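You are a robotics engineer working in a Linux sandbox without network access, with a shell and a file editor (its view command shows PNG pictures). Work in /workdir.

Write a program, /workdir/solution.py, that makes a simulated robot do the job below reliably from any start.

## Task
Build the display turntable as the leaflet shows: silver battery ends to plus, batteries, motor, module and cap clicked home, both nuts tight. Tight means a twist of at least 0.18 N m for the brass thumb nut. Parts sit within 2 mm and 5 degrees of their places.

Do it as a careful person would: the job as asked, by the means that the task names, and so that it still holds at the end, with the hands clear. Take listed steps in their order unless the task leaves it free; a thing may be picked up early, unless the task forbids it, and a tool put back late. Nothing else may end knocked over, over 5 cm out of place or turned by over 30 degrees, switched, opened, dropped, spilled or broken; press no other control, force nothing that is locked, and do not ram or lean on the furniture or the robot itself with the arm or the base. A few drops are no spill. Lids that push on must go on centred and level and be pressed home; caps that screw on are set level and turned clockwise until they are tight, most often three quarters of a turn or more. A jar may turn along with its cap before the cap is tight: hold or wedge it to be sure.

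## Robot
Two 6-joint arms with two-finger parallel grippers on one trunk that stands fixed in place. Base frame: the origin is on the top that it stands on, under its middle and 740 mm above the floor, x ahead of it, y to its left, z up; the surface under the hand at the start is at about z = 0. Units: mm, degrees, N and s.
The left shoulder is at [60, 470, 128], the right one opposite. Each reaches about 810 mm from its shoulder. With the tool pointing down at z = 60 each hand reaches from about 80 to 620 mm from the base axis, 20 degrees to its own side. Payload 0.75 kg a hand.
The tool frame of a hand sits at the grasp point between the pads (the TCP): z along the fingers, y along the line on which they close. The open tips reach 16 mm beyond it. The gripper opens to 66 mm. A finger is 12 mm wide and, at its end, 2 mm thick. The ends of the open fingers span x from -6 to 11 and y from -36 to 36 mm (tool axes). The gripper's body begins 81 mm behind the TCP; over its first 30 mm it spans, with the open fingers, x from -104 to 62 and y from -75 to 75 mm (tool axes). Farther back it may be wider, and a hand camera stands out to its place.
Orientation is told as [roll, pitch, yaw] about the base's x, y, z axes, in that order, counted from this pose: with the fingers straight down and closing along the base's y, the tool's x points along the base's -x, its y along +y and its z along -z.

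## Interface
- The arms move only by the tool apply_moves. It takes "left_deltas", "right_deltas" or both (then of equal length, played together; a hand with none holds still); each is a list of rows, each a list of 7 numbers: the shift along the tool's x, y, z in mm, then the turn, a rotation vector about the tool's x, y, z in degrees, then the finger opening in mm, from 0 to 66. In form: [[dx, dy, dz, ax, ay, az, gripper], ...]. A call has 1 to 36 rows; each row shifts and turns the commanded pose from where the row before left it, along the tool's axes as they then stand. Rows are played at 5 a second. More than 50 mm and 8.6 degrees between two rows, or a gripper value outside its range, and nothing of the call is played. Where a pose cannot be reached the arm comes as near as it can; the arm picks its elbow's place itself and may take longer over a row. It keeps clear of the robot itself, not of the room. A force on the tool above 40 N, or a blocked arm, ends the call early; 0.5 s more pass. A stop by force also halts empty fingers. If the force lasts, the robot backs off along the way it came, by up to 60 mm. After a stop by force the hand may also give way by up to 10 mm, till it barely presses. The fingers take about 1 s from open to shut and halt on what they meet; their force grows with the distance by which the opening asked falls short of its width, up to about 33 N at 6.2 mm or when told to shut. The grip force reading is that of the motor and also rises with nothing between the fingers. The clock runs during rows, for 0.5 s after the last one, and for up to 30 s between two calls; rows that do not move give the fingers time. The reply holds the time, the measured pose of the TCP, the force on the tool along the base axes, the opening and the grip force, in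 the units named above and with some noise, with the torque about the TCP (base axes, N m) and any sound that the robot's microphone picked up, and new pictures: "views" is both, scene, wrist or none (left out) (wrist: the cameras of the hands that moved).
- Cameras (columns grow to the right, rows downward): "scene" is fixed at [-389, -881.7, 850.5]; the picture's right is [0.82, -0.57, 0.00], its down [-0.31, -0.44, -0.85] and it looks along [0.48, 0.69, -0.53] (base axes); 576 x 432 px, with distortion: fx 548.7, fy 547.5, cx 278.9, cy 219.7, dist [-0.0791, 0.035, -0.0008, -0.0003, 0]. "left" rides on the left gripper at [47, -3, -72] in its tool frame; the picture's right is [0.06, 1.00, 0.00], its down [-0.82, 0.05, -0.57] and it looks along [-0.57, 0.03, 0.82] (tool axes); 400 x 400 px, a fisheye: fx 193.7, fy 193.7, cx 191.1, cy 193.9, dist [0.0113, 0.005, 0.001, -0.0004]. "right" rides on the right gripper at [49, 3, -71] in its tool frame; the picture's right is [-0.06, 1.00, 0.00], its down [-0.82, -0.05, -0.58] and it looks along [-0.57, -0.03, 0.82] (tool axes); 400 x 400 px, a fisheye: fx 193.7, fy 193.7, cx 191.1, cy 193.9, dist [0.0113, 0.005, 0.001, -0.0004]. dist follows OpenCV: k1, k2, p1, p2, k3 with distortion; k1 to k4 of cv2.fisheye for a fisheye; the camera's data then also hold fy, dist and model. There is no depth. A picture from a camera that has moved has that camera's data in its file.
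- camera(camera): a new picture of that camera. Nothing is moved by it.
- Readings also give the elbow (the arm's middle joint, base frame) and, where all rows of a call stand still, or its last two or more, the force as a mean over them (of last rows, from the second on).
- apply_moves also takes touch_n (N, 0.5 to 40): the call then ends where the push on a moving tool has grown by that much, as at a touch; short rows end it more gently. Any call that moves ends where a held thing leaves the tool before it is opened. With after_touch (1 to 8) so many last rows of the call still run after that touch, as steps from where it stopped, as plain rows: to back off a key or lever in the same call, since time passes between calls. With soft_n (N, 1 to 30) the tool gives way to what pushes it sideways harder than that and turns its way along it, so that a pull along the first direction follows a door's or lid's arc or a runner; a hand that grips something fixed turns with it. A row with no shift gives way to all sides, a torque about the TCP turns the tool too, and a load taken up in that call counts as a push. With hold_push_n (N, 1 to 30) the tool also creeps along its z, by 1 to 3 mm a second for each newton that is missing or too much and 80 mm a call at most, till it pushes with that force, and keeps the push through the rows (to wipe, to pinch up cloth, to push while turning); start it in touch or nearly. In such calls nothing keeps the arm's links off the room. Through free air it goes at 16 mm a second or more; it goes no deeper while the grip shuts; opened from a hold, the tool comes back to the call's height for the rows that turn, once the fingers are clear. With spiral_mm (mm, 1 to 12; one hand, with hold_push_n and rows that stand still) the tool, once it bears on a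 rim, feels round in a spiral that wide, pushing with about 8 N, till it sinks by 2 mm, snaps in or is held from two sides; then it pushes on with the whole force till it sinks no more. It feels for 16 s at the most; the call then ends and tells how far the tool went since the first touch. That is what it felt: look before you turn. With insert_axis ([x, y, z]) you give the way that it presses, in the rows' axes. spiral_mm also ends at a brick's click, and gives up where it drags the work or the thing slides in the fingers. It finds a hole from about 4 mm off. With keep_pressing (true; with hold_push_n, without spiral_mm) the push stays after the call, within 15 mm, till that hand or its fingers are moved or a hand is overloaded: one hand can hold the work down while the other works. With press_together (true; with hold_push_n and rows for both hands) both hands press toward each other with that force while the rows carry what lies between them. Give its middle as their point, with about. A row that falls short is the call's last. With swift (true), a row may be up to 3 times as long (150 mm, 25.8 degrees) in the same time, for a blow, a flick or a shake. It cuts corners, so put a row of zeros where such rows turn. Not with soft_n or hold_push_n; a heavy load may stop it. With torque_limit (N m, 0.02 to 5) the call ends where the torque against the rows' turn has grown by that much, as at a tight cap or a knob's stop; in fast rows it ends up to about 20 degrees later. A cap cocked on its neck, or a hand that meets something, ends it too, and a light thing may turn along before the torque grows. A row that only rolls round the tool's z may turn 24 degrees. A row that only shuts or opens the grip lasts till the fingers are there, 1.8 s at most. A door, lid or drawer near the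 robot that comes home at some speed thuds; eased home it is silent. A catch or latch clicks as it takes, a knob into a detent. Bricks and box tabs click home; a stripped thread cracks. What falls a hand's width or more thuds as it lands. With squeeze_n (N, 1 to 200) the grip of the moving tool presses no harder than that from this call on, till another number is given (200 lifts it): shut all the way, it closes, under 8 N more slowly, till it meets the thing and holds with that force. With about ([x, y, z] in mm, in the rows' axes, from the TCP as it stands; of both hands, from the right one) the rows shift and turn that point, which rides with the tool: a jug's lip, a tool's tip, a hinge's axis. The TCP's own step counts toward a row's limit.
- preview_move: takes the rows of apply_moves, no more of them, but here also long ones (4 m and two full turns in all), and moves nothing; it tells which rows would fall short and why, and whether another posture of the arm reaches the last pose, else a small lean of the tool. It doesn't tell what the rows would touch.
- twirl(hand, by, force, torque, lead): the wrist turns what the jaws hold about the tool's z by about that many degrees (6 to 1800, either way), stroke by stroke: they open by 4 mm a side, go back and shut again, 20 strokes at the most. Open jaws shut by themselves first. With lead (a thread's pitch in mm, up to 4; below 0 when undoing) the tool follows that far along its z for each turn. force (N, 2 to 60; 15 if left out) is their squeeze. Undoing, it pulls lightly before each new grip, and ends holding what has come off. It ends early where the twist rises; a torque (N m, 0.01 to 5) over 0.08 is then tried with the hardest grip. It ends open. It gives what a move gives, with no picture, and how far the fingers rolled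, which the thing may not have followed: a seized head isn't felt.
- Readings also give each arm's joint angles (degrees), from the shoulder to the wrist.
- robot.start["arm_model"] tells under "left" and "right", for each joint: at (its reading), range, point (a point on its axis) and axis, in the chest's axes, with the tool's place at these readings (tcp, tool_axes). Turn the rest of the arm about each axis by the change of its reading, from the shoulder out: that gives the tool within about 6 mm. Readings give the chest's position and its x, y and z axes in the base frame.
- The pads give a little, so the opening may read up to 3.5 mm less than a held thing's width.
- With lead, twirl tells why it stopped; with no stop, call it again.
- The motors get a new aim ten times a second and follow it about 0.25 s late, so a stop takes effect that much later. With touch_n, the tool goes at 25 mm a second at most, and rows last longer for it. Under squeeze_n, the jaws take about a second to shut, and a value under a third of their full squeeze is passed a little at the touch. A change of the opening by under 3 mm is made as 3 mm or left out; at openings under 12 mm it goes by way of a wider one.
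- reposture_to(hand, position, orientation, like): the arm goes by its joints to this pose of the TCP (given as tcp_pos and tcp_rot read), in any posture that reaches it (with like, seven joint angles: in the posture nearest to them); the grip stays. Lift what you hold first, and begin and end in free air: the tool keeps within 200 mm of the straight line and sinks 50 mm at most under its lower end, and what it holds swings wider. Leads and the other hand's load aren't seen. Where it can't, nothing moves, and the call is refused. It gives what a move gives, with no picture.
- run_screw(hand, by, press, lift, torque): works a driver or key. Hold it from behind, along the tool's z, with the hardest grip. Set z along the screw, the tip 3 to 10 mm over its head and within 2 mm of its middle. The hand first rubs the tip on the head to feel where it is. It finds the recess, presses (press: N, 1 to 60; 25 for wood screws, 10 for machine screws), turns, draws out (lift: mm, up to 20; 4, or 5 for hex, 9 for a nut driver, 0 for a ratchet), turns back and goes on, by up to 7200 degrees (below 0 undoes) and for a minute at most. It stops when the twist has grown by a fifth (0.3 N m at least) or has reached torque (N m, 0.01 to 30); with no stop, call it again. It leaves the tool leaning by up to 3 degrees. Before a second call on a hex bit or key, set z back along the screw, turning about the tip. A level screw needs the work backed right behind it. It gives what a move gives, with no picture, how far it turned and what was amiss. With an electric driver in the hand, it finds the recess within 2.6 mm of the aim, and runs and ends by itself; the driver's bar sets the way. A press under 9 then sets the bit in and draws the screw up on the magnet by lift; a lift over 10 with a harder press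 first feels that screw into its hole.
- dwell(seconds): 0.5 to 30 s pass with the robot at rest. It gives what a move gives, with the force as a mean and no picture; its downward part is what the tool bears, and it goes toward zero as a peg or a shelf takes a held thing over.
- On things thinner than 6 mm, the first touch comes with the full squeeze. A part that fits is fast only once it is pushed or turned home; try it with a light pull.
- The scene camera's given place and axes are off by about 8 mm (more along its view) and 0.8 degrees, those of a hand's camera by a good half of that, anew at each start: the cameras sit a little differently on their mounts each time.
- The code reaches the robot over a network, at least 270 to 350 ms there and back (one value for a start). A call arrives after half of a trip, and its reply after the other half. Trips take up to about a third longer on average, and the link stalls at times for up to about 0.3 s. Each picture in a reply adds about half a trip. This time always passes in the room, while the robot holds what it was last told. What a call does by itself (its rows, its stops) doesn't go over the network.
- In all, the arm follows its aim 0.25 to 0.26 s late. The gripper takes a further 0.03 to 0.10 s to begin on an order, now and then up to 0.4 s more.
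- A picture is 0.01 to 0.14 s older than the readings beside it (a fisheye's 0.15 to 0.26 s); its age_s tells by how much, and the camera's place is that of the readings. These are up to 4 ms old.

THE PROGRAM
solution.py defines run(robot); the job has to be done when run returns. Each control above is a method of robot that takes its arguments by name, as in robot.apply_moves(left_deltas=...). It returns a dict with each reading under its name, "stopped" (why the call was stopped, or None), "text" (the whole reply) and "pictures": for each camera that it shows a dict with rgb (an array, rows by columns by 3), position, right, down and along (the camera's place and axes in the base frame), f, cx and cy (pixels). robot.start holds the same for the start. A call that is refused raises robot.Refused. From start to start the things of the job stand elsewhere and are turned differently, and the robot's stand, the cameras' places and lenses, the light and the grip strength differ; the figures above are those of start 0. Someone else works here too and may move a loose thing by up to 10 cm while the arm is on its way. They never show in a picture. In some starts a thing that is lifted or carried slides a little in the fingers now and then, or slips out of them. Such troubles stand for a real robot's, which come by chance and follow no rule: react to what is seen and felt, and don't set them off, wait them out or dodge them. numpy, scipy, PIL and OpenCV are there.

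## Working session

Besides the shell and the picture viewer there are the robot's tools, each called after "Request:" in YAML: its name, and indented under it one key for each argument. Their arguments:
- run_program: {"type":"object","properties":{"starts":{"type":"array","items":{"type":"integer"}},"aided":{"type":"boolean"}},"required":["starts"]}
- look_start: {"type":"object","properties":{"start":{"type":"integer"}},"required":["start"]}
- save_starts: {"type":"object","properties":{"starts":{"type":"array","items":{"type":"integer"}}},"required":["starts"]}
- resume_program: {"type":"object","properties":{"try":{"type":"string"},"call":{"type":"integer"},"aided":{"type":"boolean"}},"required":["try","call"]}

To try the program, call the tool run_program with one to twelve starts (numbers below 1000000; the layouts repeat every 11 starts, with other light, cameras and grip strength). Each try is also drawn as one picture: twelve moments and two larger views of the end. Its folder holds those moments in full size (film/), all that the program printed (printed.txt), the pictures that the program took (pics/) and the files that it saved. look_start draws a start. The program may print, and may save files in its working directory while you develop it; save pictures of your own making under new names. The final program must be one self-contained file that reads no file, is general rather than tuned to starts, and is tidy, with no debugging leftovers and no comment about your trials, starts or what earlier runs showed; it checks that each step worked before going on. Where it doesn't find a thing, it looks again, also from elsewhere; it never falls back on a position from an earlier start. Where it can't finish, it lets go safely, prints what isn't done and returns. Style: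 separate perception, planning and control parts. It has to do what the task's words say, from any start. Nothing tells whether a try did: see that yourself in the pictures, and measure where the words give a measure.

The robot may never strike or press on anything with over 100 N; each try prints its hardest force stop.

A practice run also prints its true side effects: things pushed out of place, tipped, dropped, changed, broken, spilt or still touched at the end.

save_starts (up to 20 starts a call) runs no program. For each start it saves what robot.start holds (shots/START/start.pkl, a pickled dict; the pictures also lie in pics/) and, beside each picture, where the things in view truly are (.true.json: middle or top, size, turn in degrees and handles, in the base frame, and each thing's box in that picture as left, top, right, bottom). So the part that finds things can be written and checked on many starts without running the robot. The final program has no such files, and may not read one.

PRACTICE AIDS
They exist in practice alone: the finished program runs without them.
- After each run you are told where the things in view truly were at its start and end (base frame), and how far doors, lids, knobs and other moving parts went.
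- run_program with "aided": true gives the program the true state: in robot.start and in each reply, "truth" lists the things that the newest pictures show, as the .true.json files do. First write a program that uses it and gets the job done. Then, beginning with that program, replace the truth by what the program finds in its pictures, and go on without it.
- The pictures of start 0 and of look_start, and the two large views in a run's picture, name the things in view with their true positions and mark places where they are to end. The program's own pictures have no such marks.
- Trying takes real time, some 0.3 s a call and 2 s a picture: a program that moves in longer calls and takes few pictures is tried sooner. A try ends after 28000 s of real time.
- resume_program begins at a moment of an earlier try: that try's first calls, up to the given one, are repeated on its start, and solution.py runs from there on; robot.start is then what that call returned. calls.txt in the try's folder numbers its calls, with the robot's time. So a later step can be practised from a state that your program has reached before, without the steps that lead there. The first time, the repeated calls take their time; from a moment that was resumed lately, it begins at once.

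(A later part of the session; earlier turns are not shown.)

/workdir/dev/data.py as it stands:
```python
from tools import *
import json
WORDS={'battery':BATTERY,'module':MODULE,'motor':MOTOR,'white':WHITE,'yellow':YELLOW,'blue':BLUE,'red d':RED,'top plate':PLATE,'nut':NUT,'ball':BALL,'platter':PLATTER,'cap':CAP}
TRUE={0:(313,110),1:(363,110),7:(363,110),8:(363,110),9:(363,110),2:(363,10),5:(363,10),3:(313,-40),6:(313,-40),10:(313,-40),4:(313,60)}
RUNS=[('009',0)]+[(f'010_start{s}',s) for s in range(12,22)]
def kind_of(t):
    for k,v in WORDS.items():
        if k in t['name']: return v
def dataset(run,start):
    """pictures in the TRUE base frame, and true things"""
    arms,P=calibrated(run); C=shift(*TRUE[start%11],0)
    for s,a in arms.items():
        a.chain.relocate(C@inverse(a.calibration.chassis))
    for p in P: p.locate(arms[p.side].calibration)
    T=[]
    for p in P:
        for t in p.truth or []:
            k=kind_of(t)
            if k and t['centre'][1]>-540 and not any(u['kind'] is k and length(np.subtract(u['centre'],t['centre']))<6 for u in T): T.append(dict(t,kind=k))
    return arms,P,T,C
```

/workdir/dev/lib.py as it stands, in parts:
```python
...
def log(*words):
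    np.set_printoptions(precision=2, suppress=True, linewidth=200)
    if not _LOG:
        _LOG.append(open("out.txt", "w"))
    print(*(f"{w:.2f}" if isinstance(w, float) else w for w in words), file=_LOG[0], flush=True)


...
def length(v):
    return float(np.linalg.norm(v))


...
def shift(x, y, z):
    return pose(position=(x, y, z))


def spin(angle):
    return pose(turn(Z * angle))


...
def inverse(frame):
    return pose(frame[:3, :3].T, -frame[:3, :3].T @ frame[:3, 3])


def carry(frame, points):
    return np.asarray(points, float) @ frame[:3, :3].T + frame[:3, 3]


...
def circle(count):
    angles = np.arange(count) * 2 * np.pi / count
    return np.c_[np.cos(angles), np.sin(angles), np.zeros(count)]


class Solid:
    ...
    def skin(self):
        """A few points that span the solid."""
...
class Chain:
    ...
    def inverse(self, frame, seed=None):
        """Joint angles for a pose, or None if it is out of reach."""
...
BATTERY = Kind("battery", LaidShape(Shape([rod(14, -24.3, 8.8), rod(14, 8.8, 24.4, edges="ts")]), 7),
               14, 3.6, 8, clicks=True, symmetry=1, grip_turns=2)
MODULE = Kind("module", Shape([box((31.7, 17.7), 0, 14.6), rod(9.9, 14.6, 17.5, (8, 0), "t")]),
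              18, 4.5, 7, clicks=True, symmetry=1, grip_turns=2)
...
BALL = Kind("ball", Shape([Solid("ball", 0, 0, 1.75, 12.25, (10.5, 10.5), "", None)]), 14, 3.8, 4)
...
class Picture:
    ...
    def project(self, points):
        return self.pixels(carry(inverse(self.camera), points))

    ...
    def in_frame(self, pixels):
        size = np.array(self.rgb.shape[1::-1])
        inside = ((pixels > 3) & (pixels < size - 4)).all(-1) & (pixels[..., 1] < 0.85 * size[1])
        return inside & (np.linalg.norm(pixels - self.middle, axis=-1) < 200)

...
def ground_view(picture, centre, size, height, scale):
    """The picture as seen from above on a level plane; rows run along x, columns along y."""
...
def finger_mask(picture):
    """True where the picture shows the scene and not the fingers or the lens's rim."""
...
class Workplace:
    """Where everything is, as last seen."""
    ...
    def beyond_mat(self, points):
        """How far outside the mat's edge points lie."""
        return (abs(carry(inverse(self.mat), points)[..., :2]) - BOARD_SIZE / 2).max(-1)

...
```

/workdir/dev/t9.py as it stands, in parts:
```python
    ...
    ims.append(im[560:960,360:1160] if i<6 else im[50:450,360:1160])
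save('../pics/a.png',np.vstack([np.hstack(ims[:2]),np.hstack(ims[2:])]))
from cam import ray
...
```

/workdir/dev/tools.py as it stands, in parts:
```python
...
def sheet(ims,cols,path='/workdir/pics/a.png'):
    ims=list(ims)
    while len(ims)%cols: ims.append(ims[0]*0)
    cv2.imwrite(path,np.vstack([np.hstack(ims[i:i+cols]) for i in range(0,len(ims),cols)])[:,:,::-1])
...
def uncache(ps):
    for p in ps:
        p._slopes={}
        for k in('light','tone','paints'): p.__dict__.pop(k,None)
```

View /workdir/pics/a.png

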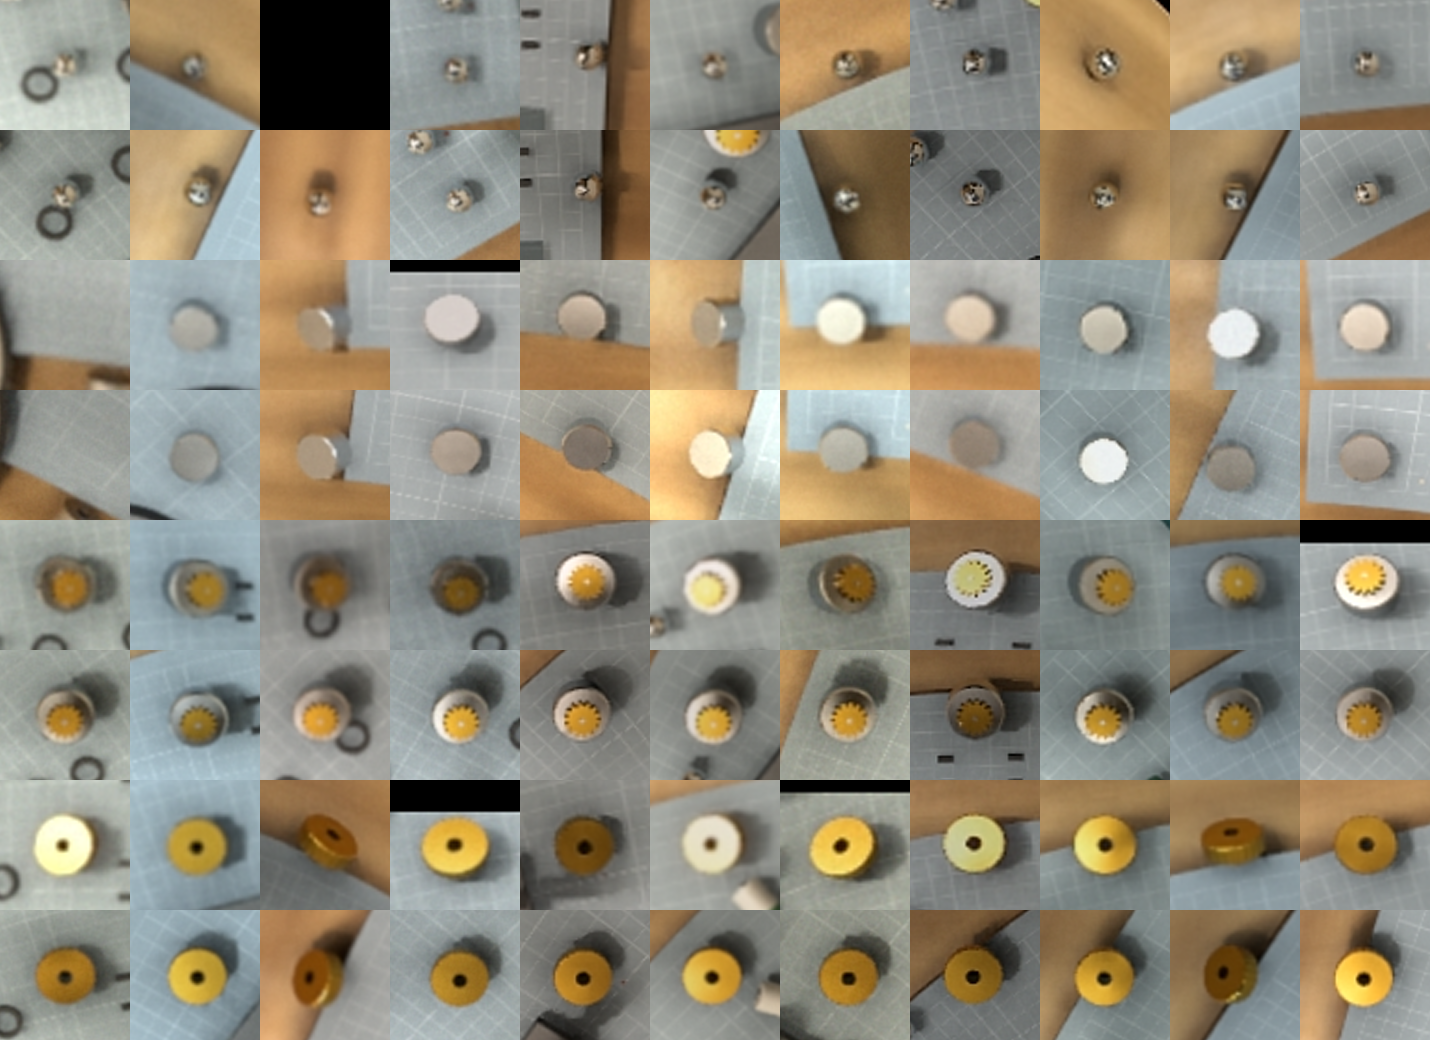

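```bash
cd /workdir/dev && python - <<'EOF'
from data import *
out=[]
for run,s in (RUNS[4],RUNS[6],RUNS[8]):
    arms,P,T,C=dataset(run,s)
    acc=0;W=0
    for p in P:
        if p.tag not in('survey','calib'): continue
        rgb,px,pts=ground_view(p,C[:2,3]+(0,40),(760,1300),12,1.0)
        m=cv2.remap(finger_mask(p),px,None,cv2.INTER_NEAREST)
        d=pts-p.eye; w=(m*(-d[...,2]/(d*d).sum(-1))**6*1e14)[...,None]; acc=acc+w*rgb; W=W+w
    out.append(np.uint8(acc/(W+1e-12)))
im=out[2].copy()
for v in range(-600,700,100): cv2.putText(im,str(v),(v+610,20),0,.4,(255,255,255),1); cv2.line(im,(v+610,0),(v+610,30),(255,255,255))
for v in range(-300,400,100): cv2.putText(im,str(v),(2,v+380),0,.4,(255,255,255),1); cv2.line(im,(0,v+380),(40,v+380),(255,255,255))
z=[cv2.resize(o[380-130:380+20,610+90:610+415],None,fx=2,fy=2,interpolation=cv2.INTER_CUBIC) for o in out[:2]]
cv2.imwrite('../pics/a.png',np.vstack([im,np.hstack(z)])[:,:,::-1])
EOF
```

```text
(no output)
```

View /workdir/pics/a.png

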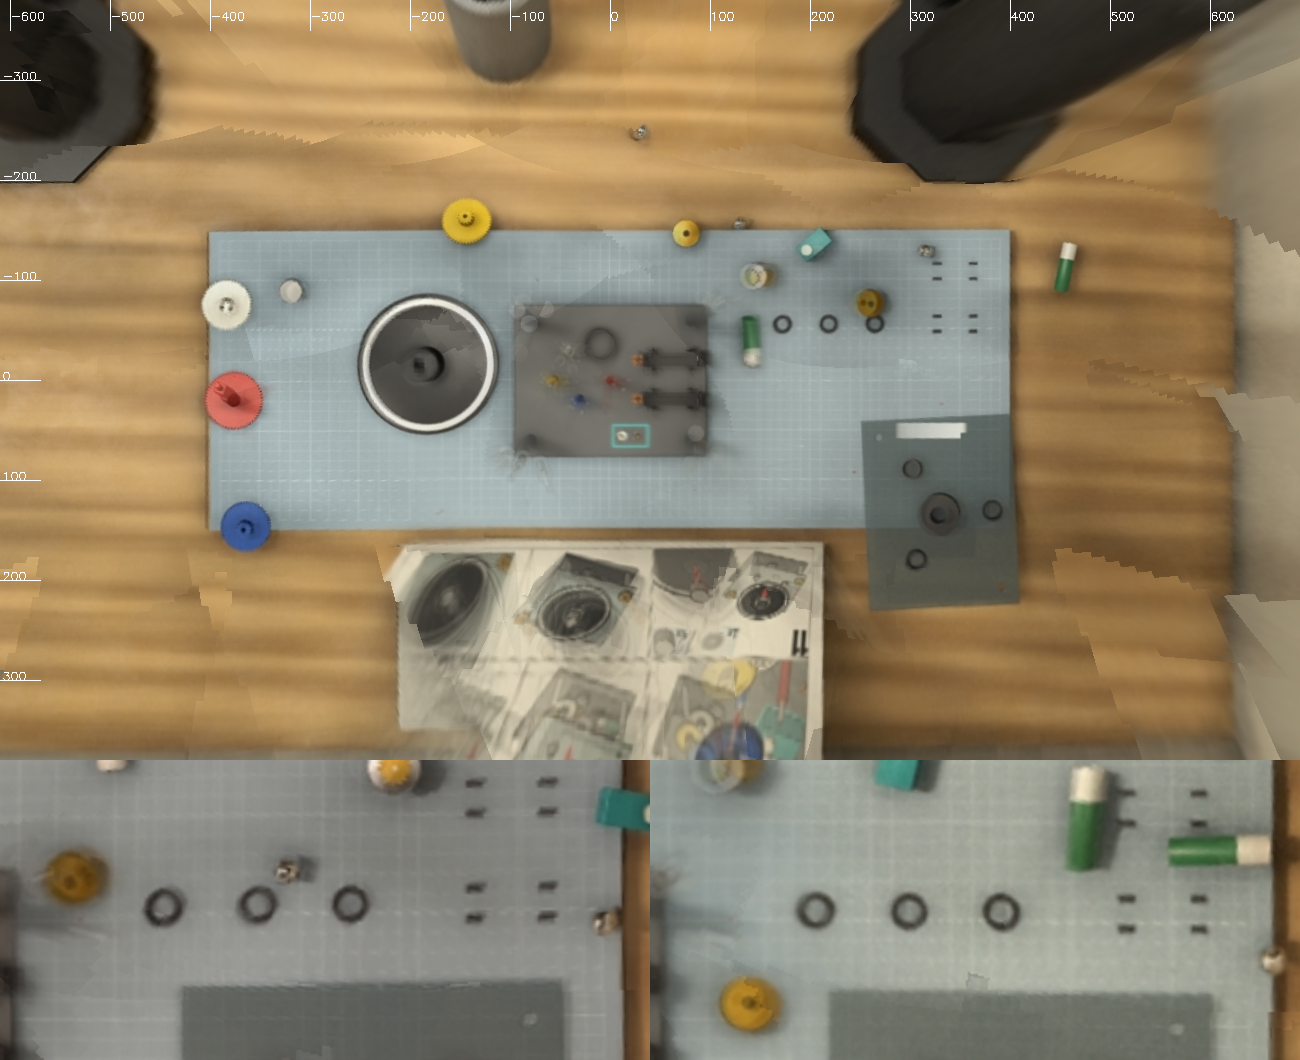

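```bash
cd /workdir/dev && cat > t30.py <<'EOF'
from data import *
import collections
R={'white gear':[(15,3.8)],'yellow gear':[(15,3.8)],'blue gear':[(15,3.8)],'red gear':[(18,3.6)],'nut':[(8,13)],'motor':[(3.5,25),(10,18)],'cap':[(5,13.5)],'ball':[(2,7)],'platter':[(40,5),(63,5)],'top plate':[(14,14.5),(33,3)]}
D=collections.defaultdict(list)
for run,s in RUNS[1:]:
    arms,P,T,C=dataset(run,s); w=Workplace(C)
    for p in P:
        if p.tag not in('survey','part') : continue
        rgb,px,pts=ground_view(p,p.eye[:2],(400,400),8,4.0); m=cv2.remap(finger_mask(p),px,None,cv2.INTER_NEAREST)>0
        b=w.beyond_mat(pts); L=carry(inverse(C),pts)
        mat=m&(b<-8)&((abs(L[...,0])>85)|(abs(L[...,1])>105)); wood=m&(b>12)&(L[...,0]<150)&(pts[...,0]>100)&(L[...,1]<600)
        if mat.sum()<600: continue
        ref=np.median(rgb[mat],0)+4.
        if wood.sum()>300: D['wood'].append((np.median(rgb[wood],0)+4)/ref)
        D['matraw'].append(ref/150)
        fm=finger_mask(p)
        for t in T:
            c=np.array(t['centre'],float); k=t['kind']; F=shift(c[0],c[1],t['foot_top_z'][0])@spin(t['yaw'])
            if length((c-p.eye)[:2])>0.7*p.eye[2] or abs(np.diff(t['foot_top_z'])[0]-np.ptp(k.shape.skin[:,2]))>(2.1 if k is not BALL else 5): continue
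            sets={f'{k.name}{i}':circle(8)*r+Z*h for i,(r,h) in enumerate(R.get(k.name,[]))}
            if k is BATTERY: sets={'battA':[(-16,0,9),(-12,0,9)],'battB':[(16,0,9),(18,0,9)]}
            if k is MODULE: sets={'modA':[(-8,0,14),(-9,0,14)],'modB':[(8,0,17.5),(8,0,17.5)]}
            for n,q in sets.items():
                uv=p.project(carry(F,q))
                if not p.in_frame(uv).all(): continue
                uv=uv.round().astype(int)
                if fm[uv[:,1],uv[:,0]].all(): D[n].append((np.median(p.rgb[uv[:,1],uv[:,0]],0)+4)/ref)
    uncache(P)
for n,v in sorted(D.items()):
    l=np.log(v); f=np.c_[l[:,0]-l[:,1],l[:,2]-l[:,1],l.mean(1)]
    print(f'{n:13s}{len(v):4d} R/G',np.percentile(f[:,0],[3,20,50,80,97]),'B/G',np.percentile(f[:,1],[3,20,50,80,97]),'L',np.percentile(f[:,2],[3,20,50,80,97]))
EOF
python t30.py
```

```text
ball0         363 R/G [0.09 0.1  0.12 0.14 0.22] B/G [-0.24 -0.15 -0.12 -0.1  -0.06] L [-0.55 -0.36 -0.22 -0.1   0.03]
battA         198 R/G [-0.56 -0.51 -0.43 -0.33 -0.16] B/G [-0.51 -0.47 -0.44 -0.35 -0.26] L [-1.1  -0.87 -0.66 -0.4  -0.13]
battB         210 R/G [0.06 0.09 0.1  0.11 0.13] B/G [-0.12 -0.1  -0.09 -0.07 -0.04] L [-0.02  0.14  0.29  0.39  0.55]
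blue gear0     94 R/G [-0.44 -0.35 -0.29 -0.18 -0.04] B/G [0.24 0.37 0.44 0.48 0.52] L [-0.61 -0.49 -0.37 -0.18 -0.07]
cap0           69 R/G [-0.18  0.05  0.08  0.1   0.12] B/G [-0.13 -0.1  -0.08 -0.04  0.  ] L [-0.48 -0.17  0.02  0.25  0.43]
matraw        894 R/G [-0.13 -0.07 -0.03  0.    0.04] B/G [-0.08 -0.04 -0.01  0.02  0.04] L [-0.31 -0.06  0.06  0.15  0.31]
modA           69 R/G [-0.95 -0.85 -0.7  -0.39 -0.19] B/G [-0.06 -0.05 -0.04 -0.03 -0.01] L [-0.87 -0.6  -0.39 -0.06  0.14]
modB           69 R/G [0.01 0.06 0.09 0.11 0.12] B/G [-0.14 -0.13 -0.09 -0.04 -0.01] L [0.06 0.23 0.32 0.38 0.51]
motor0        125 R/G [0.03 0.27 0.34 0.38 0.41] B/G [-1.35 -1.2  -1.09 -0.9   0.  ] L [-1.15 -0.81 -0.49 -0.13  0.45]
motor1        120 R/G [0.05 0.1  0.13 0.18 0.27] B/G [-0.38 -0.25 -0.14 -0.07  0.  ] L [-0.88 -0.58 -0.22  0.09  0.44]
nut0          180 R/G [0.04 0.27 0.34 0.37 0.4 ] B/G [-1.45 -1.26 -1.16 -0.95 -0.03] L [-1.19 -0.81 -0.53 -0.08  0.44]
platter0       56 R/G [0.05 0.08 0.1  0.11 0.13] B/G [-0.1  -0.08 -0.07 -0.06 -0.03] L [-1.09 -1.01 -0.9  -0.58 -0.42]
platter1       41 R/G [-0.    0.04  0.07  0.08  0.18] B/G [-0.22 -0.06 -0.04 -0.01  0.01] L [-0.25  0.11  0.26  0.34  0.42]
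red gear0      67 R/G [0.56 0.69 1.01 1.04 1.13] B/G [-0.25 -0.21 -0.18 -0.13 -0.08] L [-0.67 -0.56 -0.48 -0.19 -0.03]
top plate0     61 R/G [0.09 0.11 0.12 0.13 0.15] B/G [-0.08 -0.07 -0.05 -0.04 -0.03] L [-1.06 -0.82 -0.56 -0.43 -0.09]
top plate1     60 R/G [-0.01 -0.01  0.    0.01  0.03] B/G [-0.05 -0.03 -0.01 -0.    0.01] L [-0.61 -0.54 -0.18 -0.11 -0.06]
white gear0    80 R/G [-0.    0.04  0.06  0.08  0.1 ] B/G [-0.12 -0.1  -0.08 -0.05 -0.02] L [0.13 0.24 0.32 0.36 0.49]
wood          737 R/G [0.2  0.27 0.29 0.33 0.36] B/G [-0.49 -0.46 -0.42 -0.37 -0.33] L [-0.48 -0.34 -0.15 -0.03  0.13]
yellow gear0   74 R/G [0.12 0.19 0.24 0.26 0.28] B/G [-1.48 -1.29 -1.1  -0.81 -0.48] L [-0.61 -0.42 -0.22 -0.06  0.17]
```

```bash
cd /workdir/dev && cat > t31.py <<'EOF'
from data import *
ims=[]
for (run,s),i in ((RUNS[1],8),(RUNS[2],1),(RUNS[4],2),(RUNS[5],8),(RUNS[7],1),(RUNS[9],0)):
    arms,P,T,C=dataset(run,s); w=Workplace(C)
    p=[p for p in P if p.tag=='survey'][i]
    rgb,px,pts=ground_view(p,p.eye[:2]+(40,0),(420,525),14,1.5); m=cv2.remap(finger_mask(p),px,None,cv2.INTER_NEAREST)>0
    b=w.beyond_mat(pts); L=carry(inverse(C),pts)
    mat=m&(b<-8)&((abs(L[...,0])>85)|(abs(L[...,1])>105))
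    l=np.log(cv2.GaussianBlur(rgb.astype(np.float32),(0,0),1)+4); l-=np.median(l[mat],0)
    u,v=l[...,0]-l[...,1],l[...,2]-l[...,1]
    warm=(u-v)/2
    sil=np.exp(-0.5*((u-0.11)**2+(v+0.11)**2)/0.06**2)
    g=lambda a:np.repeat(np.uint8(np.clip(a*m,0,1)*255)[...,None],3,2)
    ims+=[rgb,g(warm*4+0.2)]
sheet(ims,4)
EOF
python t31.py
```

```text
(no output)
```

View /workdir/pics/a.png

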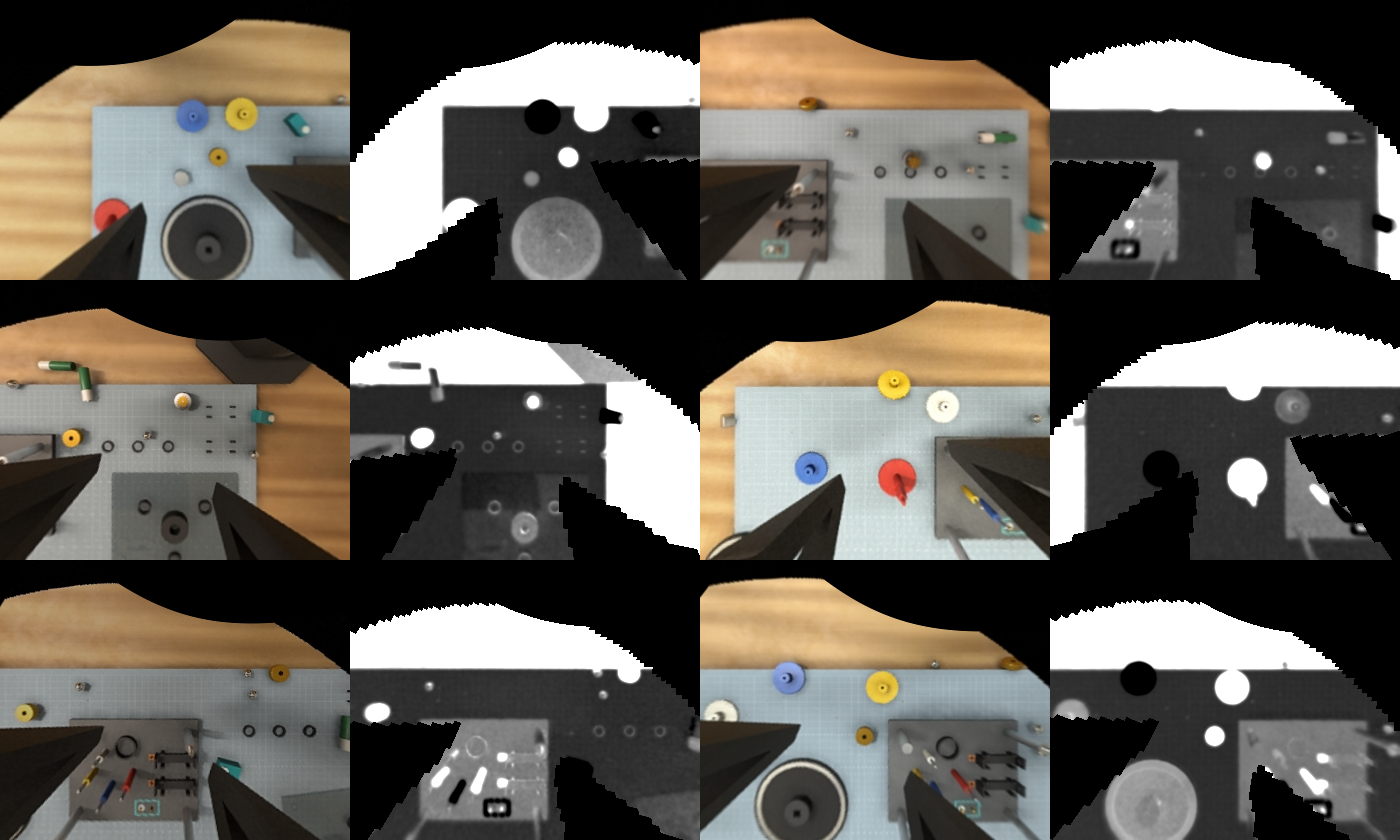

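```bash
cd /workdir/dev && cat > t32.py <<'EOF'
from data import *
for run,s in RUNS[1:8]:
    arms,P,T,C=dataset(run,s); w=Workplace(C)
    for side in arms:
        M=[];W=[];F=[]
        for p in P:
            if p.side!=side or p.tag not in('survey','part','calib') : continue
            rgb,px,pts=ground_view(p,p.eye[:2],(400,400),8,4.0); m=cv2.remap(finger_mask(p),px,None,cv2.INTER_NEAREST)>0
            b=w.beyond_mat(pts); L=carry(inverse(C),pts)
            mat=m&(b<-8)&((abs(L[...,0])>85)|(abs(L[...,1])>105)); wood=m&(b>12)&(L[...,0]<150)&(pts[...,0]>100)&(L[...,1]<600)
            f=lambda k:(lambda l:(l[0]-l[1],l[2]-l[1],l.mean()))(np.log(np.median(rgb[k],0)+4.))
            if mat.sum()>600: M.append(f(mat))
            if wood.sum()>600: W.append(f(wood))
        print(s,side,'mat',np.mean(M,0),np.std(M,0).round(3).tolist(),'wood',np.mean(W,0),np.std(W,0).round(3).tolist())
EOF
python t32.py
```

```text
12 left mat [-0.13  0.04  5.17] [0.007, 0.009, 0.151] wood [ 0.17 -0.34  5.06] [0.018, 0.049, 0.12]
12 right mat [-0.07  0.03  5.11] [0.026, 0.008, 0.084] wood [ 0.2  -0.38  4.99] [0.016, 0.036, 0.159]
13 left mat [-0.   -0.03  5.04] [0.007, 0.015, 0.158] wood [ 0.32 -0.46  4.9 ] [0.023, 0.037, 0.133]
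13 right mat [-0.    0.01  5.06] [0.042, 0.032, 0.113] wood [ 0.27 -0.43  4.95] [0.016, 0.033, 0.184]
14 left mat [-0.06  0.    5.09] [0.007, 0.008, 0.123] wood [ 0.25 -0.43  4.88] [0.017, 0.034, 0.127]
14 right mat [-0.01 -0.02  5.09] [0.01, 0.014, 0.078] wood [ 0.26 -0.41  4.98] [0.019, 0.035, 0.116]
15 left mat [ 0.   -0.03  4.95] [0.005, 0.011, 0.145] wood [ 0.32 -0.46  4.68] [0.032, 0.045, 0.161]
15 right mat [ 0.01 -0.05  5.07] [0.015, 0.01, 0.096] wood [ 0.31 -0.47  4.9 ] [0.02, 0.034, 0.168]
16 left mat [-0.02 -0.04  5.04] [0.008, 0.007, 0.107] wood [ 0.29 -0.47  4.84] [0.02, 0.05, 0.17]
16 right mat [-0.05 -0.02  5.32] [0.016, 0.008, 0.076] wood [ 0.22 -0.43  5.11] [0.028, 0.046, 0.141]
17 left mat [-0.02 -0.09  5.  ] [0.01, 0.016, 0.15] wood [ 0.3  -0.53  4.8 ] [0.02, 0.031, 0.124]
17 right mat [-0.08  0.01  5.18] [0.025, 0.023, 0.107] wood [ 0.19 -0.38  5.06] [0.019, 0.03, 0.219]
18 left mat [-0.03 -0.01  4.86] [0.004, 0.008, 0.117] wood [ 0.28 -0.44  4.62] [0.028, 0.059, 0.198]
18 right mat [ 0.03 -0.02  5.1 ] [0.064, 0.022, 0.114] wood [ 0.28 -0.44  5.04] [0.021, 0.037, 0.118]
```

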